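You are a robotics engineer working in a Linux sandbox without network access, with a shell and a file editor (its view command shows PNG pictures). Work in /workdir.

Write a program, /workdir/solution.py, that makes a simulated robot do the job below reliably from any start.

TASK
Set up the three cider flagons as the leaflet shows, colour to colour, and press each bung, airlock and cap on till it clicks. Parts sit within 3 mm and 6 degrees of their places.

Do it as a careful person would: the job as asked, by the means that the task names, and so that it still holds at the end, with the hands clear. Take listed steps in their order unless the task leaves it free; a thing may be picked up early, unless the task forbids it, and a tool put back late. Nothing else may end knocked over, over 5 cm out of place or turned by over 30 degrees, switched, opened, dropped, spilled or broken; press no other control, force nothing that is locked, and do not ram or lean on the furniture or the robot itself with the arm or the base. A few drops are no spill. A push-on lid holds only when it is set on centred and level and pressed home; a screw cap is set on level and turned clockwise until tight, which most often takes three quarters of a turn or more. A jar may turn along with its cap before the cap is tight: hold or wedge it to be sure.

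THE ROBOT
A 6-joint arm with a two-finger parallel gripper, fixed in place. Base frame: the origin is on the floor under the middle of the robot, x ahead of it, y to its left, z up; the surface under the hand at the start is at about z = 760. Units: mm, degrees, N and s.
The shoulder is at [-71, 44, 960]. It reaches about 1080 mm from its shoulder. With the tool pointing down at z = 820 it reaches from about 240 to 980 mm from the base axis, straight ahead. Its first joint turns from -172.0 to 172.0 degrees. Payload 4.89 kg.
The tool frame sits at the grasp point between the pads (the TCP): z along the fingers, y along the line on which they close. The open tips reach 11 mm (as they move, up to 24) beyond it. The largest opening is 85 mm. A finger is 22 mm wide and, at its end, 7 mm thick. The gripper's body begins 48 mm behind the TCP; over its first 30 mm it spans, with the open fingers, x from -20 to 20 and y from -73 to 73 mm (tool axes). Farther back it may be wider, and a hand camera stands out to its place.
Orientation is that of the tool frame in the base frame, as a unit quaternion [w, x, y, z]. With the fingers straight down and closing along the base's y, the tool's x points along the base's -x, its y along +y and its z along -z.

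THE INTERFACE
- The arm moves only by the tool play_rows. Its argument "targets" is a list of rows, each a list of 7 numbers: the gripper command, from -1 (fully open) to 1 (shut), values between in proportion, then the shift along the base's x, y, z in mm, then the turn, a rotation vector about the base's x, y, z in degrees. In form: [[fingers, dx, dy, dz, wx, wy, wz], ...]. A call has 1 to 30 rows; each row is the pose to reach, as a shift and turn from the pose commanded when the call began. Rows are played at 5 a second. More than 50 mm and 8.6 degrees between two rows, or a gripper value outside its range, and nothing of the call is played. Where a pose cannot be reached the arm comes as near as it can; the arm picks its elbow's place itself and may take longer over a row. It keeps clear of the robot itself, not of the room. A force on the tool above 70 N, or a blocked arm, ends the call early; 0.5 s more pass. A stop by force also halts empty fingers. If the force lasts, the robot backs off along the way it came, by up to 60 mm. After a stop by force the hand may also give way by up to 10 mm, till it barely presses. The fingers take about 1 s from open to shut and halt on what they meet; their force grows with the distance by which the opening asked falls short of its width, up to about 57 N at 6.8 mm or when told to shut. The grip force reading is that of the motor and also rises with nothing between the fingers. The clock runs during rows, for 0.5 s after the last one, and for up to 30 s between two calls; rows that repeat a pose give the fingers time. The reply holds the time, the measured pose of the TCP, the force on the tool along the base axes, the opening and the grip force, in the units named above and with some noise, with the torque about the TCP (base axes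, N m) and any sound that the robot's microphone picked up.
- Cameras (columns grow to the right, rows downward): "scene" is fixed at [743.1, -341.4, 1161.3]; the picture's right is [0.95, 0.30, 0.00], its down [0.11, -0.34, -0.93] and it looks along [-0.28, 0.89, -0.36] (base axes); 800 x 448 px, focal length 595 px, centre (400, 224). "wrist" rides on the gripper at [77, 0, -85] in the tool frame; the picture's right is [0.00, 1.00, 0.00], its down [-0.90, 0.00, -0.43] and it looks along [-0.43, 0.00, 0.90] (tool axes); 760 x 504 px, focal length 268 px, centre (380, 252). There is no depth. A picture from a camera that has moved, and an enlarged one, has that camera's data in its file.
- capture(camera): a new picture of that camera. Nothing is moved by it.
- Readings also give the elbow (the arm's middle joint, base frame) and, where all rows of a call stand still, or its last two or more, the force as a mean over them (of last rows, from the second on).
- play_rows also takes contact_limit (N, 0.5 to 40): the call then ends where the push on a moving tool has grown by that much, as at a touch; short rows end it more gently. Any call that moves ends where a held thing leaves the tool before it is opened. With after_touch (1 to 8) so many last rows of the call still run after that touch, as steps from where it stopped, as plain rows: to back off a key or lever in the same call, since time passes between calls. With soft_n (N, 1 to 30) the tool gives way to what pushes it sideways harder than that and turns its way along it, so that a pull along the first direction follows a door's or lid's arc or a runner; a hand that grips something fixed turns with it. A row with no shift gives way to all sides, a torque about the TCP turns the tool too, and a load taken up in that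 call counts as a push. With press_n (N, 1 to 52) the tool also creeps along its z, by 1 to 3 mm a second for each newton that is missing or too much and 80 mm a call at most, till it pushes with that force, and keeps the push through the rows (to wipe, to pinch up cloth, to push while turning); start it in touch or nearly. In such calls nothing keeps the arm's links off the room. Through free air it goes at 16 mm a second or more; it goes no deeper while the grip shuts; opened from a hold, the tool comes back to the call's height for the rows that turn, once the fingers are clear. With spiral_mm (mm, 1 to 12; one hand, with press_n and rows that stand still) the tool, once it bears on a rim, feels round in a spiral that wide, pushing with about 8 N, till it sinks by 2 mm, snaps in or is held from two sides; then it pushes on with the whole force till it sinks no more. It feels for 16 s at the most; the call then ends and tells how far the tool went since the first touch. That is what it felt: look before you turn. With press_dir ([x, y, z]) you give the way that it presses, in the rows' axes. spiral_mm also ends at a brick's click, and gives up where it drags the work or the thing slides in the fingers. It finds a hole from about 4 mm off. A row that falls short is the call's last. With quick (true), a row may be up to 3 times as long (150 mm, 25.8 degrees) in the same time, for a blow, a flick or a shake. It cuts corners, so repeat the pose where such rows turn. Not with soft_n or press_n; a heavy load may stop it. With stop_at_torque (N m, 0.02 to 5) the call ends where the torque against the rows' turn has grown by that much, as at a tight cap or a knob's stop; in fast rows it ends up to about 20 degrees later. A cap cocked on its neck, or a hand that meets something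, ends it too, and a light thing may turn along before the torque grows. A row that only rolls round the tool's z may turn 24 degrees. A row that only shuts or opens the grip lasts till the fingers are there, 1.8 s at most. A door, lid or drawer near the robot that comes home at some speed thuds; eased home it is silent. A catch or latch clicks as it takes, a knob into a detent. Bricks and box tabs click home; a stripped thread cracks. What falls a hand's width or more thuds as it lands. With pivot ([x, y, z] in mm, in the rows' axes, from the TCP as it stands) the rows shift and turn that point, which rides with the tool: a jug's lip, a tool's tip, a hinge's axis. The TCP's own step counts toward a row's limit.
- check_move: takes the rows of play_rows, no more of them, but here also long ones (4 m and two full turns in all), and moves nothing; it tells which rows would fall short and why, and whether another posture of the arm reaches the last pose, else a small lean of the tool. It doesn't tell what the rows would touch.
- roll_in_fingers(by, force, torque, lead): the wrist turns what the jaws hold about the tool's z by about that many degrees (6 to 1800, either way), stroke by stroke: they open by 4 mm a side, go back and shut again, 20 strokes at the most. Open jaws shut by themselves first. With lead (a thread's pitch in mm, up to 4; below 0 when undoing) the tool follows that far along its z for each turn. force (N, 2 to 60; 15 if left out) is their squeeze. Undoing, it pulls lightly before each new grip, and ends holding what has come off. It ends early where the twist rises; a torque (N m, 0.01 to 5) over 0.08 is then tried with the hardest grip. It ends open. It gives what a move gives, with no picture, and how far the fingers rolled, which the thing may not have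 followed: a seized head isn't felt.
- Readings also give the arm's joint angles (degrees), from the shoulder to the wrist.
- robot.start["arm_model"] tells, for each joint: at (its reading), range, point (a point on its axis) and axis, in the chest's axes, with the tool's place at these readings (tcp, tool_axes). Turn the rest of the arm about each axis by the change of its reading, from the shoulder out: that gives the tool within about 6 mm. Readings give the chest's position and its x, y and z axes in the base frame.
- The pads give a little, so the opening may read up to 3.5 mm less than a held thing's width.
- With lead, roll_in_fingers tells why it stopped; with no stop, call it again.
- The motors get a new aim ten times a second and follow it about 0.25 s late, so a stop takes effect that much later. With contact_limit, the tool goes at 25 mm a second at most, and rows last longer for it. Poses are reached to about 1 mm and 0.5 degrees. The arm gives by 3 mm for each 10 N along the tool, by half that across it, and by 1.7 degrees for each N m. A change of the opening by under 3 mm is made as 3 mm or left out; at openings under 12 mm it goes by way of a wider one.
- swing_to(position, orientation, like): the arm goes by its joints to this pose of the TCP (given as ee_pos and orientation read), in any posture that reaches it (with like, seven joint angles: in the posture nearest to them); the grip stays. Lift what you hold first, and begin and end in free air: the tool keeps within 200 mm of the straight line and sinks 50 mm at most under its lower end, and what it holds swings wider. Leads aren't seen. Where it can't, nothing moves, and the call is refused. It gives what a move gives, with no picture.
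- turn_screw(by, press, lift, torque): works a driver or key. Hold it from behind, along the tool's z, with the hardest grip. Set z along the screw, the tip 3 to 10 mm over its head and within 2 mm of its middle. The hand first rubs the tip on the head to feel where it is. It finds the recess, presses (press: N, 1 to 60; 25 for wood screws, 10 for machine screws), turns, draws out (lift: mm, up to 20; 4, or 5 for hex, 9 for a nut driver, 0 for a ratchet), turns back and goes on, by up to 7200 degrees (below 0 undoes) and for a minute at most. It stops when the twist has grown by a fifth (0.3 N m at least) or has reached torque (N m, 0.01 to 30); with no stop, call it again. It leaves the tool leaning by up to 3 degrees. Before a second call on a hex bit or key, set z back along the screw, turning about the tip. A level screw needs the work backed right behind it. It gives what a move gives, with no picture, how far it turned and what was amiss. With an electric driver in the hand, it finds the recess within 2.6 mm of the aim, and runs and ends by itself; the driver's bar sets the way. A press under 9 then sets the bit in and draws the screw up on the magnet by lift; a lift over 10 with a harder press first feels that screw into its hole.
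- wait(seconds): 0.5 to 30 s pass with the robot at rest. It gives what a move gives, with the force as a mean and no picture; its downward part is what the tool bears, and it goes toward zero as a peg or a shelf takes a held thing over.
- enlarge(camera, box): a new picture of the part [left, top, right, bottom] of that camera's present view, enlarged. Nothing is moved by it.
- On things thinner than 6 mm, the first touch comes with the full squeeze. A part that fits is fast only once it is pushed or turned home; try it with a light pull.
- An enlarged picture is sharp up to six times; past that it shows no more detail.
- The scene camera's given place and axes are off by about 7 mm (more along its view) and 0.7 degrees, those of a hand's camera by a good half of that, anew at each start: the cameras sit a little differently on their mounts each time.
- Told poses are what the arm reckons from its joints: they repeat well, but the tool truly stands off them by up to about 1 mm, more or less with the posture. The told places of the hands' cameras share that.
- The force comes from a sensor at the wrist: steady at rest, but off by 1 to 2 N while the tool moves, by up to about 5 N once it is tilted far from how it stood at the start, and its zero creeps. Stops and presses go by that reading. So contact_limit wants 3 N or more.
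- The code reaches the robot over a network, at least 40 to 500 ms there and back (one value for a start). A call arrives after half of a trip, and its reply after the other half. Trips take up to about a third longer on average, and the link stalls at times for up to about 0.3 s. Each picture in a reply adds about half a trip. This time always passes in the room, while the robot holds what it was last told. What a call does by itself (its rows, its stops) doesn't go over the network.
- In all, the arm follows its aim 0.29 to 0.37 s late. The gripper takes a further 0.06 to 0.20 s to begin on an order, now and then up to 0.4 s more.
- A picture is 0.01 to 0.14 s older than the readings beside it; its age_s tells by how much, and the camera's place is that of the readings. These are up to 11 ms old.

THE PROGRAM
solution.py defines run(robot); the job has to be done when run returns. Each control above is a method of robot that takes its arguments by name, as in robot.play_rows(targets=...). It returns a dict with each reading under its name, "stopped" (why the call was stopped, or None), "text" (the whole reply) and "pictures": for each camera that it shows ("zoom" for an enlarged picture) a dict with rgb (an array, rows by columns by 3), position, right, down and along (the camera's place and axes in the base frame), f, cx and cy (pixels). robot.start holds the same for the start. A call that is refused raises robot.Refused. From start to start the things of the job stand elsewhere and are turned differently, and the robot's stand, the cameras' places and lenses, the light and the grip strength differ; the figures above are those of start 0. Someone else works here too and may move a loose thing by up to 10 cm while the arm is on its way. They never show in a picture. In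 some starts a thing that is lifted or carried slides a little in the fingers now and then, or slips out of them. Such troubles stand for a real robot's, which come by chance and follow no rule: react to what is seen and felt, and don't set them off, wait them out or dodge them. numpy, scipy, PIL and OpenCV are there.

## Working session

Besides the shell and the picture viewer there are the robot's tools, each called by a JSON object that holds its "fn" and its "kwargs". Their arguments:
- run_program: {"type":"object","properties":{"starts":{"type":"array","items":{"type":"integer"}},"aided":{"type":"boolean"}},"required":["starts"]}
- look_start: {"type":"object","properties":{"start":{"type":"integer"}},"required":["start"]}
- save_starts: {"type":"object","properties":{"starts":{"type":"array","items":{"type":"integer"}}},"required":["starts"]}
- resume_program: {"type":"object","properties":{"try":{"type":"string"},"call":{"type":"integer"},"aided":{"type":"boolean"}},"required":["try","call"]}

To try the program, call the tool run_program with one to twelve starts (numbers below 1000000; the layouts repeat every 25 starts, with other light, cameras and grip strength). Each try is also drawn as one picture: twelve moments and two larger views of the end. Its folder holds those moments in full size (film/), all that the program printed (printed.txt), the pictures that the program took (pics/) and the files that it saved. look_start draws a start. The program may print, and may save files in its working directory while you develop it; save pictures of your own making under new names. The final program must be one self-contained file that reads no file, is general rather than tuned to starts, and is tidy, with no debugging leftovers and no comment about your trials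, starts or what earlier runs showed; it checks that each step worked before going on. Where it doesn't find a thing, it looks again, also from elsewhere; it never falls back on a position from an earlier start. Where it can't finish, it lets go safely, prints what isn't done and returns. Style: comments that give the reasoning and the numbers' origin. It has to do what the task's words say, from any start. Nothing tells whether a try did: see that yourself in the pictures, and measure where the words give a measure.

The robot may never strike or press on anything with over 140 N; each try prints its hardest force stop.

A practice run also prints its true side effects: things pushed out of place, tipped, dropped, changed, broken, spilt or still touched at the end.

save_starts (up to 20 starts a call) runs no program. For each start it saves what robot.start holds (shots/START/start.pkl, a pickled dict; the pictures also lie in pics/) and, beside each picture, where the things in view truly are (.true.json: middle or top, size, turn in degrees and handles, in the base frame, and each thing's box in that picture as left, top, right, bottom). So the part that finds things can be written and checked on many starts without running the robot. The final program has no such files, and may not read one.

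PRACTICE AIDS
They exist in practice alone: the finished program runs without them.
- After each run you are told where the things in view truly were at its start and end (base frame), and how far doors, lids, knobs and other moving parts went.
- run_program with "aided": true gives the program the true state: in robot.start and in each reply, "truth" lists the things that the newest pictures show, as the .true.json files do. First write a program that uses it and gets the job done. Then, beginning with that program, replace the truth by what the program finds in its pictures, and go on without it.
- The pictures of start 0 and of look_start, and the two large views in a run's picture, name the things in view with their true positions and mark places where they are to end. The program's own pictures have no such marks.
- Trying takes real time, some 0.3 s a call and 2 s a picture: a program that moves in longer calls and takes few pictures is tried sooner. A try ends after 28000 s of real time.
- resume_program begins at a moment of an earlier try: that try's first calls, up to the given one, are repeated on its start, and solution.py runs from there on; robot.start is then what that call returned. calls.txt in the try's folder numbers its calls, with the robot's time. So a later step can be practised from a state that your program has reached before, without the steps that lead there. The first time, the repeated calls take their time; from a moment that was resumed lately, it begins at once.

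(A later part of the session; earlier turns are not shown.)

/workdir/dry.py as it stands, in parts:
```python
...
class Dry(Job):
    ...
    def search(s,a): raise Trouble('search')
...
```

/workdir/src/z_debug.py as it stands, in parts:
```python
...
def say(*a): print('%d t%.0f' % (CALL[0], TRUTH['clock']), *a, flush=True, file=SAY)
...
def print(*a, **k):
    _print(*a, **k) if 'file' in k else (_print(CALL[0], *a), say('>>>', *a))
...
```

{"fn": "run_program", "kwargs": {"starts": [4,3,10,11,12,14,15,16], "aided": true}}

```text
start 4: the program ran to its end; ended at 1511 s after 784 calls; force stops 0; side effects: none; picture: runs/028_start4/film.png
truly, at the start (base frame, mm): stoneware flagon middle [473.0, 612.0, 807.0], turned 13.0 degrees; stoneware flagon middle [575.0, 745.0, 807.0], turned 122.0 degrees; stoneware flagon middle [338.0, 369.0, 807.0], turned -20.0 degrees; bung middle [680.0, 264.0, 753.0], turned 126.0 degrees; airlock middle [901.0, 339.0, 756.0], turned 70.0 degrees; dust cap middle [469.0, 319.0, 746.0], turned -93.0 degrees; bung middle [723.0, 569.0, 753.0], turned -164.0 degrees; airlock middle [569.0, 349.0, 756.0], turned -120.0 degrees; dust cap middle [711.0, 184.0, 746.0], turned 177.0 degrees; bung middle [466.0, 482.0, 753.0], turned -148.0 degrees; airlock middle [598.0, 174.0, 756.0], turned 16.0 degrees; dust cap middle [808.0, 490.0, 746.0], turned 146.0 degrees
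truly, at the end (base frame, mm): stoneware flagon middle [576.0, 565.0, 813.0], turned -43.0 degrees; stoneware flagon middle [651.0, 490.0, 813.0], turned -45.0 degrees; stoneware flagon middle [729.0, 413.0, 813.0], turned -43.0 degrees; bung middle [576.0, 565.0, 881.0], turned -135.0 degrees; airlock middle [576.0, 565.0, 907.0], turned -126.0 degrees; dust cap middle [576.0, 565.0, 940.0], turned 27.0 degrees; bung middle [651.0, 490.0, 881.0], turned 43.0 degrees; airlock middle [651.0, 490.0, 907.0], turned -121.0 degrees; dust cap middle [651.0, 490.0, 940.0], turned -33.0 degrees; bung middle [729.0, 413.0, 881.0], turned -133.0 degrees; airlock middle [729.0, 413.0, 907.0], turned -51.0 degrees; dust cap middle [729.0, 413.0, 940.0], turned 177.0 degrees
truly, parts that move: left balance pan turns from -10 (shut) to 10 (open) degrees: 0 at the start, 0 to 0 on the way, 0 at the end
427 Trying again: the red airlock is no longer where it was seen
540 Trying again: the blue airlock has slid too far in the fingers
616 Trying again: stopped in row 7: the held thing left the tool; the commanded pose is now the measured one
784 All three flagons are set up.
784 end t 1511 cpu 96

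start 3: the program ran to its end; ended at 1428 s after 731 calls; force stops 0; side effects: none; picture: runs/028_start3/film.png
truly, at the start (base frame, mm): stoneware flagon middle [502.0, 720.0, 807.0], turned -4.0 degrees; stoneware flagon middle [594.0, 844.0, 807.0], turned -130.0 degrees; stoneware flagon middle [324.0, 557.0, 807.0], turned -1.0 degrees; bung middle [745.0, 295.0, 753.0], turned -57.0 degrees; airlock middle [592.0, 376.0, 756.0], turned -177.0 degrees; dust cap middle [689.0, 340.0, 746.0], turned -11.0 degrees; bung middle [400.0, 473.0, 753.0], turned -47.0 degrees; airlock middle [451.0, 489.0, 756.0], turned -151.0 degrees; dust cap middle [894.0, 309.0, 746.0], turned -173.0 degrees; bung middle [782.0, 552.0, 753.0], turned 7.0 degrees; airlock middle [613.0, 417.0, 756.0], turned -142.0 degrees; dust cap middle [680.0, 206.0, 746.0], turned -178.0 degrees; apple middle [105.0, 630.0, 792.0], turned 130.0 degrees; apple middle [169.0, 694.0, 791.0], turned -145.0 degrees; quince middle [258.0, 774.0, 801.0], turned 44.0 degrees
truly, at the end (base frame, mm): stoneware flagon middle [577.0, 638.0, 813.0], turned -45.0 degrees; stoneware flagon middle [653.0, 562.0, 813.0], turned -45.0 degrees; stoneware flagon middle [728.0, 486.0, 813.0], turned -45.0 degrees; bung middle [577.0, 638.0, 881.0], turned -49.0 degrees; airlock middle [577.0, 638.0, 907.0], turned 0.0 degrees; dust cap middle [577.0, 638.0, 940.0], turned 106.0 degrees; bung middle [653.0, 562.0, 881.0], turned -136.0 degrees; airlock middle [653.0, 562.0, 907.0], turned -114.0 degrees; dust cap middle [653.0, 562.0, 940.0], turned 98.0 degrees; bung middle [728.0, 486.0, 881.0], turned -44.0 degrees; airlock middle [728.0, 486.0, 907.0], turned 162.0 degrees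; dust cap middle [728.0, 486.0, 940.0], turned 153.0 degrees
truly, parts that move: right balance pan turns from -10 (shut) to 10 (open) degrees: 0 at the start, 0 to 0 on the way, 0 at the end; left balance pan turns from -10 (shut) to 10 (open) degrees: 0 at the start, 0 to 0 on the way, 0 at the end
653 Trying again: the blue cap is no longer where it was seen
731 All three flagons are set up.
731 end t 1428 cpu 82

start 10: the program ran to its end; ended at 1575 s after 794 calls; force stops 1, the hardest at 74 N; side effects: none; picture: runs/028_start10/film.png
truly, at the start (base frame, mm): stoneware flagon middle [491.0, 675.0, 807.0], turned -34.0 degrees; stoneware flagon middle [604.0, 771.0, 807.0], turned -116.0 degrees; stoneware flagon middle [399.0, 581.0, 807.0], turned 106.0 degrees; bung middle [618.0, 370.0, 753.0], turned 170.0 degrees; airlock middle [555.0, 296.0, 756.0], turned 115.0 degrees; dust cap middle [843.0, 520.0, 746.0], turned -56.0 degrees; bung middle [774.0, 588.0, 753.0], turned -99.0 degrees; airlock middle [922.0, 320.0, 756.0], turned 169.0 degrees; dust cap middle [687.0, 325.0, 746.0], turned 159.0 degrees; bung middle [444.0, 453.0, 753.0], turned -104.0 degrees; airlock middle [762.0, 455.0, 762.0], turned 48.0 degrees; dust cap middle [785.0, 262.0, 746.0], turned -16.0 degrees
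truly, at the end (base frame, mm): stoneware flagon middle [611.0, 602.0, 813.0], turned -46.0 degrees; stoneware flagon middle [688.0, 527.0, 813.0], turned -45.0 degrees; stoneware flagon middle [765.0, 449.0, 813.0], turned -47.0 degrees; bung middle [611.0, 602.0, 881.0], turned -135.0 degrees; airlock middle [611.0, 602.0, 907.0], turned 133.0 degrees; dust cap middle [611.0, 602.0, 940.0], turned 94.0 degrees; bung middle [688.0, 527.0, 881.0], turned -135.0 degrees; airlock middle [688.0, 527.0, 907.0], turned -58.0 degrees; dust cap middle [688.0, 527.0, 940.0], turned 69.0 degrees; bung middle [765.0, 449.0, 881.0], turned -47.0 degrees; airlock middle [765.0, 449.0, 907.0], turned -141.0 degrees; dust cap middle [765.0, 449.0, 940.0], turned -46.0 degrees; airlock stand middle [851.0, 377.0, 755.0], turned -45.0 degrees
truly, parts that move: balance beam turns from 0 (shut) to 8 (open) degrees: -0 at the start, -0 to -0 on the way, -0 at the end; left balance pan turns from -10 (shut) to 10 (open) degrees: 0 at the start, 0 to 0 on the way, 0 at the end
794 All three flagons are set up.
794 end t 1575 cpu 94

start 11: the program ran to its end; ended at 1712 s after 779 calls; force stops 0; side effects: none; picture: runs/028_start11/film.png
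truly, at the start (base frame, mm): stoneware flagon middle [217.0, 743.0, 807.0], turned -36.0 degrees; stoneware flagon middle [299.0, 871.0, 807.0], turned 32.0 degrees; stoneware flagon middle [153.0, 562.0, 807.0], turned -58.0 degrees; bung middle [452.0, 778.0, 753.0], turned 132.0 degrees; airlock middle [626.0, 592.0, 756.0], turned -22.0 degrees; dust cap middle [323.0, 540.0, 746.0], turned -130.0 degrees; bung middle [547.0, 686.0, 753.0], turned 72.0 degrees; airlock middle [553.0, 502.0, 775.0], turned 126.0 degrees; dust cap middle [438.0, 389.0, 746.0], turned -133.0 degrees; bung middle [100.0, 633.0, 753.0], turned 30.0 degrees; airlock middle [372.0, 479.0, 756.0], turned -10.0 degrees; dust cap middle [223.0, 484.0, 746.0], turned 110.0 degrees; apple middle [-106.0, 700.0, 792.0], turned 130.0 degrees; apple middle [-171.0, 638.0, 793.0], turned -153.0 degrees; apple middle [-43.0, 765.0, 791.0], turned -145.0 degrees; quince middle [46.0, 845.0, 801.0], turned 44.0 degrees
truly, at the end (base frame, mm): stoneware flagon middle [365.0, 708.0, 813.0], turned -46.0 degrees; stoneware flagon middle [440.0, 631.0, 813.0], turned -44.0 degrees; stoneware flagon middle [517.0, 556.0, 813.0], turned -45.0 degrees; bung middle [365.0, 708.0, 881.0], turned 43.0 degrees; airlock middle [365.0, 709.0, 907.0], turned -158.0 degrees; dust cap middle [365.0, 709.0, 940.0], turned 20.0 degrees; bung middle [440.0, 631.0, 881.0], turned 46.0 degrees; airlock middle [440.0, 631.0, 907.0], turned 22.0 degrees; dust cap middle [440.0, 632.0, 940.0], turned -168.0 degrees; bung middle [517.0, 556.0, 881.0], turned 133.0 degrees; airlock middle [517.0, 556.0, 907.0], turned -18.0 degrees; dust cap middle [517.0, 556.0, 940.0], turned -131.0 degrees; quince middle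 [46.0, 845.0, 801.0], turned 44.0 degrees
truly, parts that move: left balance pan turns from -10 (shut) to 10 (open) degrees: 0 at the start, 0 to 0 on the way, 0 at the end
779 All three flagons are set up.
779 end t 1712 cpu 92

start 12: the program ran to its end; ended at 1463 s after 659 calls; force stops 0; side effects: none; picture: runs/028_start12/film.png
truly, at the start (base frame, mm): stoneware flagon middle [425.0, 677.0, 807.0], turned 81.0 degrees; stoneware flagon middle [557.0, 792.0, 807.0], turned 26.0 degrees; stoneware flagon middle [327.0, 537.0, 807.0], turned -12.0 degrees; bung middle [471.0, 522.0, 753.0], turned 87.0 degrees; airlock middle [558.0, 403.0, 756.0], turned 162.0 degrees; dust cap middle [755.0, 276.0, 746.0], turned 94.0 degrees; bung middle [500.0, 444.0, 753.0], turned 10.0 degrees; airlock middle [633.0, 699.0, 756.0], turned 147.0 degrees; dust cap middle [634.0, 258.0, 746.0], turned 145.0 degrees; bung middle [448.0, 351.0, 753.0], turned 98.0 degrees; airlock middle [892.0, 344.0, 756.0], turned -168.0 degrees; dust cap middle [705.0, 336.0, 746.0], turned -75.0 degrees; apple middle [105.0, 630.0, 792.0], turned 130.0 degrees; apple middle [169.0, 694.0, 791.0], turned -145.0 degrees; apple middle [41.0, 567.0, 793.0], turned -153.0 degrees; quince middle [258.0, 774.0, 801.0], turned 44.0 degrees
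truly, at the end (base frame, mm): stoneware flagon middle [575.0, 637.0, 813.0], turned -45.0 degrees; stoneware flagon middle [653.0, 560.0, 813.0], turned -46.0 degrees; stoneware flagon middle [728.0, 485.0, 813.0], turned -45.0 degrees; bung middle [575.0, 637.0, 881.0], turned 44.0 degrees; airlock middle [575.0, 637.0, 907.0], turned -44.0 degrees; dust cap middle [575.0, 637.0, 940.0], turned -11.0 degrees; bung middle [653.0, 560.0, 881.0], turned -44.0 degrees; airlock middle [653.0, 560.0, 907.0], turned -53.0 degrees; dust cap middle [653.0, 560.0, 940.0], turned 100.0 degrees; bung middle [727.0, 485.0, 894.0], turned 48.0 degrees; airlock middle [635.0, 155.0, 756.0], turned -90.0 degrees; dust cap middle [705.0, 336.0, 746.0], turned -75.0 degrees
truly, parts that move: left balance pan turns from -10 (shut) to 10 (open) degrees: 0 at the start, 0 to 0 on the way, 0 at the end
320 Trying again: the blue bung is no longer where it was seen
343 Trying again: the blue bung has slid too far in the fingers
364 Trying again: the blue bung has slid too far in the fingers
399 Trying again: the blue bung stands 12 mm above its place
413 Trying again: the blue bung stands 12 mm above its place
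424 Trying again: the blue bung is no longer where it was seen
437 Trying again: the blue bung stands 12 mm above its place
447 Trying again: the blue bung is no longer where it was seen
659 Not done: the blue bung is not in place; the blue airlock is not in place; the blue cap is not in place.
659 end t 1462 cpu 89

start 14: the program ran to its end; ended at 1703 s after 762 calls; force stops 0; side effects: none; picture: runs/028_start14/film.png
truly, at the start (base frame, mm): stoneware flagon middle [530.0, 590.0, 807.0], turned 179.0 degrees; stoneware flagon middle [536.0, 406.0, 807.0], turned -88.0 degrees; stoneware flagon middle [528.0, 698.0, 807.0], turned -177.0 degrees; bung middle [221.0, 731.0, 753.0], turned -133.0 degrees; airlock middle [0.0, 533.0, 756.0], turned 97.0 degrees; dust cap middle [454.0, 826.0, 746.0], turned -168.0 degrees; bung middle [441.0, 485.0, 753.0], turned 177.0 degrees; airlock middle [240.0, 699.0, 756.0], turned -25.0 degrees; dust cap middle [131.0, 487.0, 746.0], turned -35.0 degrees; bung middle [261.0, 848.0, 753.0], turned 63.0 degrees; airlock middle [90.0, 729.0, 756.0], turned -113.0 degrees; dust cap middle [385.0, 764.0, 746.0], turned -88.0 degrees; cider flagons leaflet middle [219.0, 338.0, 873.0], turned -179.0 degrees; tumbler middle [740.0, 400.0, 808.0], turned 180.0 degrees; tumbler middle [830.0, 370.0, 808.0], turned 180.0 degrees
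truly, at the end (base frame, mm): stoneware flagon middle [394.0, 592.0, 813.0], turned -177.0 degrees; stoneware flagon middle [286.0, 591.0, 813.0], turned -178.0 degrees; stoneware flagon middle [177.0, 592.0, 813.0], turned -179.0 degrees; bung middle [394.0, 592.0, 881.0], turned 4.0 degrees; airlock middle [394.0, 592.0, 907.0], turned -36.0 degrees; dust cap middle [394.0, 592.0, 940.0], turned 72.0 degrees; bung middle [286.0, 591.0, 881.0], turned -1.0 degrees; airlock middle [286.0, 591.0, 907.0], turned -124.0 degrees; dust cap middle [286.0, 591.0, 940.0], turned -80.0 degrees; bung middle [177.0, 592.0, 881.0], turned 2.0 degrees; airlock middle [177.0, 592.0, 907.0], turned 150.0 degrees; dust cap middle [177.0, 592.0, 940.0], turned 92.0 degrees; cider flagons leaflet middle [219.0, 338.0, 873.0], turned -179.0 degrees; airlock stand middle [65.0, 582.0, 755.0], turned 180.0 degrees
truly, parts that move: left balance pan turns from -10 (shut) to 10 (open) degrees: 0 at the start, 0 to 0 on the way, 0 at the end; balance beam turns from 0 (shut) to 8 (open) degrees: -0 at the start, -0 to -0 on the way, -0 at the end
762 All three flagons are set up.
762 end t 1703 cpu 174

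start 15: the program ran to its end; ended at 1717 s after 852 calls; force stops 0; side effects: none; picture: runs/028_start15/film.png
truly, at the start (base frame, mm): stoneware flagon middle [464.0, 737.0, 807.0], turned -114.0 degrees; stoneware flagon middle [584.0, 854.0, 807.0], turned -73.0 degrees; stoneware flagon middle [337.0, 520.0, 807.0], turned -161.0 degrees; bung middle [416.0, 443.0, 753.0], turned -149.0 degrees; airlock middle [663.0, 558.0, 762.0], turned -165.0 degrees; dust cap middle [510.0, 420.0, 746.0], turned 29.0 degrees; bung middle [735.0, 615.0, 753.0], turned -36.0 degrees; airlock middle [539.0, 439.0, 756.0], turned 31.0 degrees; dust cap middle [712.0, 317.0, 746.0], turned 3.0 degrees; bung middle [633.0, 729.0, 753.0], turned -64.0 degrees; airlock middle [572.0, 230.0, 756.0], turned -120.0 degrees; dust cap middle [577.0, 342.0, 746.0], turned -89.0 degrees; cheese mould middle [841.0, 231.0, 771.0], turned -45.0 degrees
truly, at the end (base frame, mm): stoneware flagon middle [576.0, 638.0, 813.0], turned -44.0 degrees; stoneware flagon middle [652.0, 562.0, 813.0], turned -47.0 degrees; stoneware flagon middle [729.0, 485.0, 813.0], turned -45.0 degrees; bung middle [576.0, 638.0, 881.0], turned 135.0 degrees; airlock middle [576.0, 638.0, 907.0], turned -154.0 degrees; dust cap middle [576.0, 638.0, 940.0], turned 179.0 degrees; bung middle [652.0, 562.0, 881.0], turned -143.0 degrees; airlock middle [652.0, 562.0, 907.0], turned 154.0 degrees; dust cap middle [652.0, 562.0, 940.0], turned 154.0 degrees; bung middle [729.0, 485.0, 881.0], turned 44.0 degrees; airlock middle [729.0, 485.0, 907.0], turned -95.0 degrees; dust cap middle [729.0, 485.0, 940.0], turned -149.0 degrees
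truly, parts that move: left balance pan turns from -10 (shut) to 10 (open) degrees: 0 at the start, 0 to 0 on the way, 0 at the end
852 All three flagons are set up.
852 end t 1717 cpu 100

start 16: the program ran to its end; ended at 1865 s after 803 calls; force stops 0; side effects: none; picture: runs/028_start16/film.png
truly, at the start (base frame, mm): stoneware flagon middle [627.0, 612.0, 807.0], turned -169.0 degrees; stoneware flagon middle [636.0, 497.0, 807.0], turned 169.0 degrees; stoneware flagon middle [620.0, 777.0, 807.0], turned 149.0 degrees; bung middle [534.0, 500.0, 753.0], turned -169.0 degrees; airlock middle [109.0, 692.0, 757.0], turned 162.0 degrees; dust cap middle [460.0, 833.0, 746.0], turned -164.0 degrees; bung middle [232.0, 713.0, 753.0], turned -127.0 degrees; airlock middle [282.0, 593.0, 762.0], turned -90.0 degrees; dust cap middle [230.0, 916.0, 746.0], turned 167.0 degrees; bung middle [336.0, 491.0, 753.0], turned 26.0 degrees; airlock middle [246.0, 789.0, 756.0], turned 55.0 degrees; dust cap middle [322.0, 767.0, 746.0], turned 10.0 degrees; curd middle [-57.0, 510.0, 769.0], turned -180.0 degrees; cider flagons leaflet middle [333.0, 347.0, 873.0], turned -179.0 degrees; airlock stand middle [142.0, 595.0, 755.0], turned -176.0 degrees; curd middle [-57.0, 594.0, 769.0], turned -180.0 degrees
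truly, at the end (base frame, mm): stoneware flagon middle [494.0, 592.0, 813.0], turned -176.0 degrees; stoneware flagon middle [385.0, 593.0, 813.0], turned -178.0 degrees; stoneware flagon middle [277.0, 592.0, 813.0], turned -178.0 degrees; bung middle [494.0, 592.0, 881.0], turned 10.0 degrees; airlock middle [494.0, 592.0, 907.0], turned -27.0 degrees; dust cap middle [494.0, 592.0, 940.0], turned -62.0 degrees; bung middle [385.0, 593.0, 881.0], turned 91.0 degrees; airlock middle [385.0, 593.0, 907.0], turned 144.0 degrees; dust cap middle [385.0, 593.0, 940.0], turned 166.0 degrees; bung middle [277.0, 592.0, 881.0], turned -90.0 degrees; airlock middle [277.0, 592.0, 907.0], turned 135.0 degrees; dust cap middle [277.0, 592.0, 940.0], turned 10.0 degrees; airlock stand middle [142.0, 595.0, 755.0], turned -177.0 degrees; cheese mould middle [18.0, 692.0, 771.0], turned 180.0 degrees
truly, parts that move: left balance pan turns from -10 (shut) to 10 (open) degrees: 0 at the start, 0 to 0 on the way, 0 at the end
803 All three flagons are set up.
803 end t 1865 cpu 140
```

```bash
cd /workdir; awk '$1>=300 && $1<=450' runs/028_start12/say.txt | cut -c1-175
```

```text
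304 t680   turned home yellow bung
311 t693   label 1.00 yellow err [-0.7  0.2  1. ] tilt 0/0 label -0 bungrel 2
311 t693   stack yellow astray -1.2 err [-0.7  0.2  1. ] tilt 0/0 label -0 bungrel 2 [ 0.9 -0.5  6. ]
317 t704 inspect blue bung at [   3.8 -293.8   13. ] err [-1.1 -0.3  0.5] tilt 0/0 m0.97 
317 t704   take cost 1.6 lean 0/0 open 49/49
320 t712 >>> Trying again: the blue bung is no longer where it was seen
332 t733 inspect blue bung at [  40.3 -389.6    0.2] err [ -0.   -0.7 -12.3] tilt 1/180 m0.83 free
332 t733   take cost 3.0 lean 1/0 open 49/49
343 t761   held gap 22.8/22N m0.67 moved [  6.6  -0.1 -11.8] [-0.   1.7 -0. ] err [ 4.6  4.7 -0.9] tilt 3/180
343 t761 >>> Trying again: the blue bung has slid too far in the fingers
343 t761 PUT ASIDE blue bung
343 t761   replanned 22 0.5
345 t766   held gap 22.8/22N m0.70 moved [-0.  -0.1 -0. ] [-0.  -0.4 -0. ] err [ 2.6  5.5 -0.3] tilt 0/178
347 t774   sunk to -0.5 F [ 1.  -0.1  1.1] gap 22.8 stack [106.8  -0.8] err [-1.1  0.   1. ]
355 t787 inspect blue bung at [ -62.5 -216.4   -0.3] tilt 3 m0.86 free
355 t787   take cost 2.9 lean 3/0 open 49/49
364 t806   held gap 22.3/23N m0.83 moved [  6.4  -0.1 -10.8] [-0.   2.1 -0. ] err [ 2.7  5.3 -1.3] tilt 5/180
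364 t806 >>> Trying again: the blue bung has slid too far in the fingers
364 t806 PUT ASIDE blue bung
364 t806   replanned 23 0.3
366 t810   held gap 22.3/23N m0.77 moved [-0.1 -0.1  0.1] [-0.  -0.5 -0. ] err [ 1.7  4.9 -2.1] tilt 1/175
368 t817   sunk to -1.3 F [ 0.9 -0.3  0.5] gap 22.3 stack [106.8  -0.8] err [-1.1  0.   1. ]
376 t829 inspect blue bung at [ -61.4 -215.4    0.1] err [  0.3   0.3 -12.4] tilt 2/180 m0.87 free
376 t829   take cost 2.5 lean 2/0 open 49/49
386 t854   held gap 23.3/29N m0.71 moved [ 0.2 -0.  -0. ] [-0.   1.3  0. ] err [ -1.   -0.5 -12. ] tilt 1/180
389 t864   held gap 23.3/29N m0.73 moved [ 0.1 -0.1 -0. ] [-0.   0.6  0. ] err [  0.4   0.3 -11.8] tilt 1/179
392 t871   sunk to -0.1 F [ 1.3 -0.3  1. ] gap 30.7 stack [106.9  -0.4] err [-0.7  0.3  1. ]
394 t875   hand at blue bung 26 lean 0
398 t884   sunk to 12.2 F [1.1 0.1 1.4] gap 0.0 
399 t886 >>> Trying again: the blue bung stands 12 mm above its place
407 t902 inspect blue bung at [107.1  -1.3 140.9] err [ -0.2  -0.4 -12.5] tilt 0/180 m0.59 free
407 t902   hand at blue bung 26 lean 0
412 t915   sunk to 12.3 F [0.9 0.  1.3] gap 0.0 
413 t917 >>> Trying again: the blue bung stands 12 mm above its place
420 t929 inspect blue bung at [106.9  -1.4 149.6] err [-0.4 -0.5 -3.9] tilt 3/180 m0.56 free
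420 t929   take cost 1.6 lean 3/0 open 49/49
424 t943 >>> Trying again: the blue bung is no longer where it was seen
431 t957 inspect blue bung at [107.1  -0.9 148.7] err [ 0.1 -0.2 -4.7] tilt 4/180 m0.51 free
431 t957   hand at blue bung 26 lean 0
436 t972   sunk to 12.2 F [ 0.6 -0.8  1.5] gap 0.0 
437 t974 >>> Trying again: the blue bung stands 12 mm above its place
444 t986 inspect blue bung at [106.9  -1.1 149.4] err [-0.2 -0.2 -4.1] tilt 2/180 m0.53 free
444 t986   take cost 1.6 lean 2/0 open 49/49
447 t996 >>> Trying again: the blue bung is no longer where it was seen
```

```bash
cd /workdir && grep -n -B6 -A5 -E "! .*stopped" runs/028_start10/say.txt | cut -c1-220; for s in 15 16; do echo == $s; grep -E "bung|snap|stack .* astray" runs/028_start$s/say.txt | grep -v label\ [01] | cut -c1-140 | head -32; done
```

```text
73-326 t687   held gap 24.1/22N m0.89 moved [-0.1  0.1 -0.4] [-0.   0.5  0. ] err [0.3 0.1 1.6] tilt 1/0
74-331 t705   held gap 24.1/22N m0.90 moved [ 0.1  0.  -0.1] [ 0.   0.4 -0. ] err [-0.4  0.6  1.8] tilt 0/1
75-334 t710   sunk to 11.4 F [0.8 1.1 0.8] gap 30.5 stack [-1.5 -0.1] err [0.3 0.8 1.4] ti
76-342 t721   pushed to 6.5 F [-4.2 -2.7 27.9] gap 30.5
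77-345 t727   hand at yellow bung 26 lean 0
78-350 t737   sunk to 5.7 F [ 0.5 -0.4  1. ] gap 0.0 
79:358 t747    ! ['heard: snap'] stopped in row 3: the force on the tool passed its limit at 74 N (the readings are from after the stop); the commanded pose is now the measured one F [0.4, 0.0, 2.7]
80-358 t747   pushed to -0.9 F [0.4 0.  2.7] gap 0.0
81-361 t752   sunk to -1.0 F [1.1 0.1 2.1] gap 0.0 
82-362 t754   pressed yellow bung clicked
83-362 t754   hand at yellow bung 15.5 lean 0
84-381 t781   turned home yellow bung
== 15
50 t146 PARK ('blue', 'bung')
57 t161 inspect blue bung at [-132.6  105.8   13. ] err [1.  1.8 1. ] tilt 0/0 m0.95 
145 t348   stack red astray -0.2 err [0.1 0.9 1.5] tilt 0/0 label -0 [-108.9   -0.8    6. ]
186 t429   stack yellow astray -1.1 err [-0.4  0.5  1.5] tilt 0/0 label -0 [-0.1  0.2  6. ]
241 t543   stack blue astray 0.7 err [-0.2  0.8  1.5] tilt 0/0 label -0 [107.3  -0.6   6. ]
247 t554 inspect red bung at [ -84.2 -251.3   13. ] err [-0.9  1.6  1. ] tilt 0/0 m0.96 
265 t593   hand at red bung 26 lean 0
271 t606   pressed red bung SILENT
271 t606   hand at red bung 15.5 lean 0
295 t638    ! ['heard: snap']  F [1.8, -2.0, 7.4]
307 t652   turned home red bung
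314 t664   stack red astray 2.8 err [0.2 1.4 1.5] tilt 0/0 label -0 bungrel -2 [-108.5    0.4    6. ]
329 t694   stack red astray 1.0 err [0.4 1.5 1.5] tilt 0/0 label -0 bungrel -1 [-108.5    0.5    6. ]
335 t705 inspect yellow bung at [19.3 96.5 13. ] err [-0.4  1.7  1. ] tilt 0/0 m0.94 
355 t757   hand at yellow bung 26 lean 0
360 t768   pressed yellow bung SILENT
360 t768   hand at yellow bung 15.5 lean 0
373 t789    ! ['heard: snap']  F [-0.5, 0.2, 9.5]
385 t804   turned home yellow bung
392 t817   stack yellow astray -2.1 err [-0.1  0.8  1.5] tilt 0/0 label -0 bungrel -7 [-0.9 -0.1  6. ]
399 t829 inspect blue bung at [ 271.7 -274.6   13. ] err [-0.3  1.   1. ] tilt 0/0 m0.95 
417 t867   hand at blue bung 26 lean 0
422 t879   pressed blue bung SILENT
422 t879   hand at blue bung 15.5 lean 0
436 t900    ! ['heard: snap']  F [0.9, -1.2, 7.5]
448 t915   turned home blue bung
470 t957   stack blue astray -1.0 err [0.4 0.7 1.5] tilt 0/0 label -1 bungrel -1 [107.8   1.1   6. ]
532 t1077    ! ['heard: snap']  F [-3.0, -2.1, 38.2]
542 t1095   stack red astray 1.0 err [0.1 1.6 1.5] tilt 0/0 label -0 bungrel -1 [-108.8    0.4    6. ]
602 t1217    ! ['heard: snap']  F [-3.6, -2.0, 37.3]
612 t1235   stack yellow astray -2.1 err [0.7 1.1 1.5] tilt 0/0 label -0 bungrel -6 [-0.5  0.7  6. ]
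685 t1380    ! ['heard: snap']  F [-3.1, -1.2, 24.5]
== 16
74 t236 PARK ('blue', 'bung')
80 t254 inspect blue bung at [ 49.2 100.8  13. ] err [-0.   0.5  0.5] tilt 0/0 m0.97 
134 t396   stack red astray 0.2 err [1.  0.8 1. ] tilt 0/0 label -2 [-108.8   -1.4    6. ]
169 t471   stack yellow astray 3.9 err [0.3 0.7 1. ] tilt 0/0 label -1 [-1.2 -0.4  6. ]
184 t504   stack yellow astray 0.0 err [0.1 0.7 1. ] tilt 0/0 label -1 [-0.9 -0.4  6. ]
228 t610   stack blue astray 10.8 err [0.3 1.  1. ] tilt 0/0 label -1 [108.8  -0.7   6. ]
243 t644   stack blue astray 0.0 err [-0.2  0.9  1. ] tilt 0/0 label -1 [108.3  -0.7   6. ]
251 t662 inspect red bung at [-149.4   92.5   13. ] err [ 0.6 -0.1  0.5] tilt 0/0 m0.95 
281 t734   hand at red bung 26 lean 0
287 t750   pressed red bung SILENT
287 t750   hand at red bung 15.5 lean 0
304 t776    ! ['heard: snap']  F [-0.8, 1.7, 7.2]
316 t792   turned home red bung
323 t806   stack red astray 2.2 err [0.5 0.7 1. ] tilt 0/0 label -2 bungrel 8 [-109.4   -0.3    6. ]
329 t818 inspect yellow bung at [ 152.8 -120.9   13. ] err [0.2 0.1 0.5] tilt 0/0 m0.97 
350 t876   hand at yellow bung 26 lean 0
355 t888   pressed yellow bung SILENT
355 t888   hand at yellow bung 15.5 lean 0
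373 t916    ! ['heard: snap']  F [-0.4, -1.4, 9.2]
375 t919    ! ['heard: snap']  F [1.5, -4.2, 7.3]
387 t935   turned home yellow bung
395 t954   stack yellow astray 13.0 err [0.5 0.8 1. ] tilt 0/0 label -1 bungrel 0 [-1.4 -1.5  6. ]
410 t989   stack yellow astray 0.0 err [0.2 0.6 1. ] tilt 0/0 label -2 bungrel -1 [-0.1 -1.3  6. ]
416 t1001 inspect blue bung at [331.2 113.5  13. ] err [0.  0.6 0.5] tilt 0/0 m0.96 
439 t1050    ! ['heard: snap']  F [-1.1, -4.4, 20.7]
442 t1056   hand at blue bung 26 lean 0
447 t1069   pressed blue bung clicked
447 t1069   hand at blue bung 15.5 lean 0
466 t1100   turned home blue bung
476 t1124   stack blue astray -21.0 err [-0.   0.3  1. ] tilt 0/0 label -1 bungrel -1 [108.1  -1.    6. ]
491 t1160   stack blue astray 0.0 err [-0.3  0.8  1. ] tilt 0/0 label -2 bungrel -2 [108.5  -0.6   6. ]
526 t1238    ! ['heard: snap']  F [-3.3, -4.8, 26.3]
```

```bash
cd /workdir && for r in "10 350 359" "15 362 385" "16 289 316"; do set -- $r; echo == $r; awk -v a=$2 -v b=$3 '$1>=a && $1<=b' runs/028_start$1/trace.txt | sed -E 's/ +/ /g; s/ t[0-9.]+//; s/miss.*F/F/' | cut -c1-140; done
```

```text
== 10 350 359
350 n15 d [ 0. 0. -28.5] at [687.4 527.5 924.8] F [ 0.5 -0.4 1. ] T [0.08, 0.07, 0.0] gap 0.0/33 4.0 stopped in row 10: the force on the too
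351 n3 d [ 0. 0. -2.5] at [687.4 527.5 924.7] F [ 0.1 -0.6 4.5] T [0.07, 0.13, 0.01] gap 0.0/36 
352 n3 d [ 0. 0. -2.5] at [687.2 527.3 924.7] F [-1.1 1.1 9.8] T [0.06, 0.18, 0.03] gap 0.0/36 
353 n3 d [ 0. 0. -2.5] at [687.2 527.3 924.7] F [-1.2 -1.3 13.4] T [0.05, 0.17, 0.04] gap 0.0/36 
354 n3 d [ 0. 0. -2.5] at [687.1 527.4 924.7] F [-1.8 -1.5 18.7] T [0.01, 0.19, 0.04] gap 0.0/35 
355 n3 d [ 0. 0. -2.5] at [687.2 527.2 924.5] F [-2.5 0. 22.2] T [0.07, 0.22, 0.05] gap 0.0/36 
356 n3 d [ 0. 0. -2.5] at [687.2 527.4 923.4] F [-2.6 0.1 24.7] T [0.03, 0.21, 0.05] gap 0.0/36 
357 n3 d [ 0. 0. -2.5] at [687.3 527.4 921.9] F [-3.1 0.4 28. ] T [-0.05, 0.22, 0.07] gap 0.0/36 
358 n3 d [ 0. 0. -2.5] at [687.4 527.4 918.2] F [0.4 0. 2.7] T [-0.01, 0.04, 0.0] gap 0.0/35 stopped in row 3: the force on the tool passed 
359 n4 d [-0.1 -0.6 14.6] at [687. 527.4 931.9] F [0.9 0.1 0.3] T [0.01, 0.12, 0.02] gap 0.0/32 
== 15 362 385
362 n3 d [0. 0. 0.] at [652.9 561.3 948.4] F [ 0.3 -0.3 0.4] T [0.01, 0.05, 0.01] gap 47.4/0 
363 n2 d [0. 0. 0.] at [652.9 561.3 948.4] F [ 0.3 -0.3 0.4] T [0.03, 0.03, 0.01] gap 47.4/0 
364 n11 d [ -0.2 0.4 -40.4] at [652.5 561.5 908. ] F [ 0.3 -0.3 0.9] T [0.05, 0.01, 0.01] gap 47.4/0 5.0 
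365 n3 d [0. 0. 0.] at [652.6 561.6 908.2] F [ 0.4 -0. 1. ] T [0.06, 0.0, 0.02] gap 30.4/60 
366 n4 d [ 0. 0. -4.] at [652.6 561.6 908.1] F [-0.8 -0.5 8.2] T [-0.06, 0.04, 0.0] gap 30.4/60 
367 n1 d [0. 0. 0.] at [653. 561.5 908.2] F [ 0. -0.2 8.2] T [-0.03, 0.09, 0.06] gap 30.4/60 
368 n1 d [0. 0. 0.] at [653.2 561.3 908.1] F [ 2.7 -0.1 7.7] T [-0.02, 0.07, 0.1] gap 30.4/59 
369 n1 d [0. 0. 0.] at [653.2 561.4 908.2] F [ 2.3 -0.2 7.9] T [0.0, 0.05, 0.08] gap 30.4/60 
370 n1 d [0. 0. 0.] at [653.4 561.4 908.1] F [ 2. -1. 9.7] T [0.03, 0.08, 0.09] gap 30.4/60 
371 n1 d [0. 0. 0.] at [653.2 561.3 908.2] F [ 1.2 -1.1 9.4] T [-0.04, 0.1, 0.1] gap 30.4/59 
372 n1 d [0. 0. 0.] at [653.1 561.1 908.2] F [ 1.3 -1.5 9.5] T [-0.01, 0.15, 0.1] gap 30.4/60 
373 n1 d [0. 0. 0.] at [652.3 561.7 907.9] F [-0.5 0.2 9.5] T [-0.04, 0.0, -0.03] gap 30.1/58 heard: snap
374 n1 d [0. 0. 0.] at [652.5 561.8 907.9] F [-0.8 -0.9 7.7] T [-0.1, -0.03, 0.08] gap 30.1/57 
375 n1 d [0. 0. 0.] at [652.5 561.9 907.8] F [-1.2 -1.3 7.6] T [-0.02, -0.1, 0.14] gap 30.1/57 
376 n1 d [0. 0. 0.] at [652.4 561.9 907.7] F [-1.4 -1. 7.7] T [-0.05, 0.0, 0.13] gap 30.1/57 
377 n1 d [ 0. -0. 0.] at [652.4 562.2 907.7] F [-1.4 -0.7 7.9] T [-0.03, 0.01, 0.09] gap 30.1/57 
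378 n1 d [ 0. -0. 0.] at [652.2 562.2 907.9] F [-0.9 -0.9 7.6] T [-0.04, 0.07, 0.08] gap 30.1/57 
379 n1 d [ 0. -0. 0.] at [652.3 562.2 907.9] F [-0.6 -1.1 8. ] T [-0.04, -0.05, 0.17] gap 30.1/57 
380 n1 d [ 0. -0. 0.] at [652.2 562.2 907.8] F [-1.4 -1.4 7.9] T [0.02, 0.03, 0.24] gap 30.1/57 
381 n1 d [ 0. -0. 0.] at [651.8 562.1 907.9] F [-2.3 -1.7 7.8] T [-0.04, -0.12, 0.32] gap 30.1/58 
382 n4 d [-0.1 0. 0. ] at [651.7 562.1 907.6] F [-0.9 -1. 7.7] T [-0.04, 0.11, -0.09] gap 28.8/51 
383 n3 d [0. 0. 4.1] at [651.7 562.2 907.5] F [-0.1 -0.1 0.5] T [0.0, -0.01, -0.01] gap 28.8/52 
384 n3 d [0. 0. 0.] at [651.8 562.2 907.6] F [ 0.1 -0.2 0.3] T [0.01, -0.02, 0.01] gap 46.7/0 
385 n4 d [ 0. 0. 40.] at [652.1 561.8 948. ] F [ 0.3 -0.2 -0.1] T [0.03, 0.04, 0.0] gap 46.7/0 
== 16 289 316
289 n3 d [0. 0. 0.] at [493.1 593.4 947.6] F [ 1. -0.5 1.2] T [0.15, 0.23, -0.01] gap 47.2/0 
290 n2 d [0. 0. 0.] at [493.1 593.4 947.6] F [ 1.1 -0.5 1.1] T [0.13, 0.19, -0.01] gap 47.2/0 
291 n11 d [ 0.3 -0.1 -40.1] at [493.2 593.7 906.8] F [ 1.6 -0.3 1.4] T [0.07, 0.25, -0.02] gap 47.2/0 5.0 
292 n3 d [0. 0. 0.] at [493.2 593.7 907. ] F [ 1.4 -0.4 1.7] T [0.08, 0.23, -0.02] gap 30.4/52 
293 n4 d [ 0. 0. -4.] at [493.2 593.7 907. ] F [ 0.7 -1.6 9.6] T [0.04, 0.32, -0.02] gap 30.4/51 
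294 n1 d [-0. -0. 0.] at [493.3 592.9 906.5] F [-0.6 -3.6 7.8] T [0.01, 0.02, 0.0] gap 30.8/52 
295 n1 d [-0. -0. 0.] at [493. 593.4 906.4] F [-0.9 -1.2 6.9] T [0.15, 0.14, 0.02] gap 30.8/52 
296 n1 d [-0. -0. 0.] at [492.9 593.6 906.3] F [-1.7 -0.8 7.9] T [0.04, 0.16, 0.01] gap 30.8/52 
297 n1 d [-0. -0. 0.] at [492.8 593.9 906.3] F [-0.5 -1.3 7.7] T [0.11, 0.12, 0.04] gap 30.8/52 
298 n1 d [-0. -0. 0.] at [493.4 594.3 906.5] F [-1.6 -0.7 7.3] T [0.13, 0.15, 0.03] gap 30.8/52 
299 n1 d [-0. -0. 0.] at [493.2 594.2 906.4] F [1.3 0.9 6.8] T [0.19, 0.13, 0.02] gap 30.8/51 
300 n1 d [-0. -0. 0.] at [493.5 594.4 906.5] F [1.7 1.7 6.8] T [0.11, 0.09, 0.04] gap 30.8/52 
301 n1 d [-0. -0. 0.] at [493.5 594.6 906.4] F [1.4 2.1 6.2] T [0.12, 0.07, 0.04] gap 30.8/52 
302 n1 d [-0. -0. 0.] at [493.6 594.6 906.5] F [1. 1.2 6.3] T [0.14, 0.11, 0.06] gap 30.8/52 
303 n1 d [-0. -0. 0.] at [493.4 594.6 906.5] F [0.7 0.8 7.2] T [0.14, 0.09, 0.05] gap 30.8/52 
304 n1 d [-0. -0. 0.] at [493.4 594.5 906.5] F [-0.8 1.7 7.2] T [0.11, 0.18, 0.03] gap 30.8/51 heard: snap
305 n1 d [-0. -0. 0.] at [493.2 593.8 906.3] F [-1.7 -0.3 7.4] T [-0.01, 0.18, 0.04] gap 30.8/52 
306 n1 d [-0. -0. 0.] at [492.9 592.8 905.7] F [-0.5 -3.7 6.6] T [-0.02, 0.24, -0.03] gap 30.4/50 
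307 n1 d [-0. -0. 0.] at [492.3 593.4 905.5] F [-1.4 -1.2 6.1] T [0.11, 0.26, 0.02] gap 30.4/50 
308 n1 d [-0. -0. 0.] at [492.9 593.9 905.5] F [0.1 0.9 5.5] T [0.08, 0.16, 0.06] gap 30.4/51 
309 n1 d [-0. -0. 0.] at [493.2 594. 905.5] F [-1.2 -0.1 5.3] T [0.05, 0.2, 0.1] gap 30.4/51 
310 n1 d [-0. -0. 0.] at [493.2 593.9 905.6] F [1.3 1.5 5.3] T [0.06, 0.1, 0.09] gap 30.4/50 
311 n1 d [-0. -0. 0.] at [493.3 594.1 905.5] F [ 0.7 -1. 5.4] T [0.09, 0.18, 0.1] gap 30.4/50 
312 n1 d [-0. -0. 0.] at [493.7 593.7 905.4] F [ 1.1 -0.8 5.9] T [0.04, 0.15, 0.05] gap 30.4/50 
313 n4 d [0.1 0. 0. ] at [493.5 593.7 905.4] F [ 0.3 -1.1 5.4] T [0.01, 0.22, -0.18] gap 30.4/51 
314 n1 d [0. 0. 2.] at [493.5 593.7 905.4] F [ 1.3 -0.5 1. ] T [0.06, 0.18, -0.13] gap 30.4/50 
315 n3 d [0. 0. 0.] at [493.5 593.7 905.3] F [ 1.4 -0.6 0.8] T [0.12, 0.23, -0.02] gap 46.8/0 
316 n4 d [ 0. 0. 40.] at [493.2 593.5 945.2] F [ 1.1 -0.7 0.2] T [0.15, 0.18, -0.02] gap 46.8/0 
```

```bash
cd /workdir && cat > t15.py <<'EOF'
import re,glob
for f in sorted(glob.glob('runs/02[6-9]_*/say.txt')+glob.glob('runs/03*/say.txt')):
    L=open(f).read().splitlines(); T={int(l.split()[0]):l for l in open(f.replace('say','trace'))}
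    last={}
    for i,l in enumerate(L):
        m=re.search(r'stack (\w+) astray (\S+)',l)
        if m: last[m[1]]=float(m[2])
        m=re.search(r'turned home (\w+)',l)
        if m:
            c=m[1]; n=int(l.split()[0]); a=max(int(x.split()[0]) for x in L[:i] if 'hand at' in x)
            nxt=next(x for x in L[i:] if f'stack {c} astray' in x)
            tz=[];fz=[]
            for k in range(a+6,n-2):
                if k in T:
                    t=float(re.search(r'T \[.*, (\S+)\]',T[k])[1]); tz.append('%d'%round(t*100)+('*' if 'snap' in T[k] else '')); fz.append(float(re.search(r'F \[.*?(\S+) *\]',T[k])[1]))
            print(f[5:-8],c[0],'drag %4.0f'%(float(re.search(r'astray (\S+)',nxt)[1])-last[c]),'rel',nxt.split('bungrel')[1].split()[0] if 'bungrel' in nxt else '?','Fz %.0f'%fz[-4],' '.join(tz[-14:]))
EOF
python t15.py
```

```text
026_start1 r drag   20 rel -3 Fz 5 5 8 4 0 -1* -2 6 13 14 15 18 17 17 1
026_start1 y drag  -36 rel -4 Fz 7 1 14 20 19 18 25 26 19 19 12 -16
026_start1 b drag  -24 rel -2 Fz 8 1 1 3 8 24 25 5 5 16 17 20 -10
026_start13 r drag    2 rel -2 Fz 6 6 10 7 8 5* 9 12 14 12 15 20 21 4 -14
026_start13 y drag    0 rel -2 Fz 10 6 5 5 7 4* 9 16 16 16 18 19 30 15 -12
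026_start13 b drag    0 rel -1 Fz 8 7 2 -1 4 5* 10 14 16 13 14 22 24 18 -14
026_start2 r drag  -13 rel -2 Fz 6 2 16 13 16 12 20 22 21 26 15 -10
026_start2 y drag   13 rel -4 Fz 5 1 2 3 5 2* 8 11 17 16 17 14 24 22 -8
026_start2 b drag    4 rel -1 Fz 7 1 3 4 2 4* -3 5 10 11 9 8 9 15 -17
026_start8 r drag    3 rel -2 Fz 6 10 9 8 9 -2* 11 12 18 16 13 18 17 18 -20
026_start8 y drag  -17 rel -3 Fz 9 -2 21 22 22 33 28 34 32 34 5 -17
026_start8 b drag  -36 rel -3 Fz 7 4 22 23 21 23 22 22 23 23 22 -14
027_start0 r drag    6 rel -1 Fz 8 11 -1 7 8 11* 1 3 13 14 17 10 9 13 -14
027_start0 y drag  -21 rel -3 Fz 9 3 19 17 17 22 21 17 22 22 27 -15
027_start0 b drag    6 rel -1 Fz 10 -5 4 7 11 10 12 11 18 20 2 -13
027_start2 r drag   -3 rel -1 Fz 6 3 7 6 7 -2* 3 8 11 12 13 15 12 21 -12
027_start2 y drag    8 rel 1 Fz 6 4 6 2 1 1* 13 16 16 16 13 12 18 16 -13
027_start2 b drag   17 rel 1 Fz 5 3 2 3 4 5* -3 5 9 10 11 11 15 6 -12
027_start3 r drag  -25 rel -3 Fz 6 7 17 25 9 27 23 24 21 16 23 -11
027_start3 y drag    1 rel 0 Fz 6 6 5 12 13 -4* 3 14 17 16 17 18 18 18 -16
027_start3 b drag   20 rel -1 Fz 6 9 13 9 10 9* 2 8 20 16 18 20 18 12 -11
027_start4 r drag   -6 rel -4 Fz 8 8 8 9 7 1* 7 16 20 19 21 25 27 28 -14
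027_start4 y drag   -2 rel -2 Fz 4 4 5 5 7 -4* 4 7 11 14 12 13 15 17 -14
027_start4 b drag  -21 rel -4 Fz 8 3 6 17 21 18 19 15 20 23 22 24 -6
027_start5 r drag  -11 rel 0 Fz 7 10 8 9 8 4* 0 5 11 10 20 13 11 13 -4
027_start5 y drag   -3 rel 1 Fz 7 7 11 7 3 -2* 14 17 15 17 15 20 16 21 -19
027_start5 b drag  -13 rel 0 Fz 7 3 3 23 23 22 15 20 19 23 17 13 -18
027_start6 r drag   -6 rel -3 Fz 8 3 4 2 3 4* 8 12 9 11 16 16 17 17 -16
027_start6 y drag   -6 rel -2 Fz 9 0 5 6 5 1* 10 10 10 10 13 19 23 23 -13
027_start6 b drag    0 rel -1 Fz 8 3 3 3 0 9* 17 18 19 17 20 19 14 20 -20
027_start7 r drag   -8 rel -3 Fz 7 -1 0 14 16 21 10 -6 13 15 7 16 -11
027_start7 y drag   15 rel -5 Fz 7 9 8 4 5 -3* 9 9 18 12 12 16 21 27 -7
027_start7 b drag  -19 rel -4 Fz 8 3 6 24 25 27 25 30 14 14 20 14 -7
027_start9 r drag   -3 rel 2 Fz 7 3 3 4 3* 7 15 12 15 20 20 18 7 -13
027_start9 y drag    3 rel -1 Fz 7 4 5 3* 10 10 15 17 15 10 21 19 -11
027_start9 b drag    4 rel -2 Fz 7 5 13 8 10 4* -1 4 17 18 15 17 18 29 -10
028_start10 r drag    4 rel 1 Fz 9 1 3 -1* 8 10 15 13 15 12 20 16 -12
028_start10 y drag  -24 rel 0 Fz 8 5 19 25 19 23 14 21 17 25 18 -13
028_start10 b drag  -21 rel 0 Fz 9 1 1 13 14 25 15 19 22 15 15 19 -14
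028_start11 r drag  -18 rel -1 Fz 3 5 3 5 0 -1* 1 6 7 9 9 11 11 19 -11
028_start11 y drag    1 rel 1 Fz 8 0 1 1 5* 6 12 13 13 7 16 16 14 -21
028_start11 b drag    0 rel -2 Fz 8 5 6 4 5 4* 2 9 12 12 10 13 16 32 -19
028_start12 r drag    2 rel -1 Fz 8 8 8 9 7 -6* 3 8 16 17 18 12 22 29 -13
028_start12 y drag    0 rel 2 Fz 7 0 5 9 14 -5* 10 14 12 15 18 14 17 20 -10
028_start14 r drag    2 rel 1 Fz 8 0 6 1 8 1* 6 14 11 17 14 17 21 22 -11
028_start14 y drag    9 rel -4 Fz 7 8 2* 5 3 3* 7 14 23 21 21 19 26 27 -16
028_start14 b drag    6 rel 1 Fz 8 9 9 9 13 4* 7 8 13 13 14 17 20 25 -14
028_start15 r drag    3 rel -2 Fz 9 1 7 9 2 2* 12 15 17 14 18 26 22 29 -19
028_start15 y drag   -1 rel -7 Fz 8 8 9 10 10 -3* 8 14 13 9 8 17 24 32 -9
028_start15 b drag    2 rel 0 Fz 8 9 12 9 6 2* 10 15 15 15 13 16 24 25 -15
028_start16 r drag    2 rel 8 Fz 5 4 4 6 5 3* 4 -3 2 6 10 9 10 5 -18
028_start16 y drag   13 rel 0 Fz 8 6 4 3* -1 -1* 1 9 13 9 9 17 8 15 -12
028_start16 b drag  -21 rel -1 Fz 10 3 13 12 18 2 11 16 10 4 12 -18
028_start3 r drag    8 rel -4 Fz 7 5 3 5 10 2* 9 13 16 17 9 23 22 31 -13
028_start3 y drag    8 rel -1 Fz 5 6 13 10 10 13* 4 15 16 19 15 18 18 11 -19
028_start3 b drag   16 rel 1 Fz 7 7 5 10 10 5* 5 5 13 15 8 22 20 23 -17
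028_start4 r drag    4 rel -2 Fz 8 8 5 3 11 6* 7 9 14 13 17 14 19 30 -16
028_start4 y drag    2 rel -2 Fz 8 4 7 2 7 3* 6 11 13 12 15 13 18 23 -20
028_start4 b drag    5 rel 1 Fz 5 7 9 8 1 2* 3 12 15 14 10 14 21 21 -11
```

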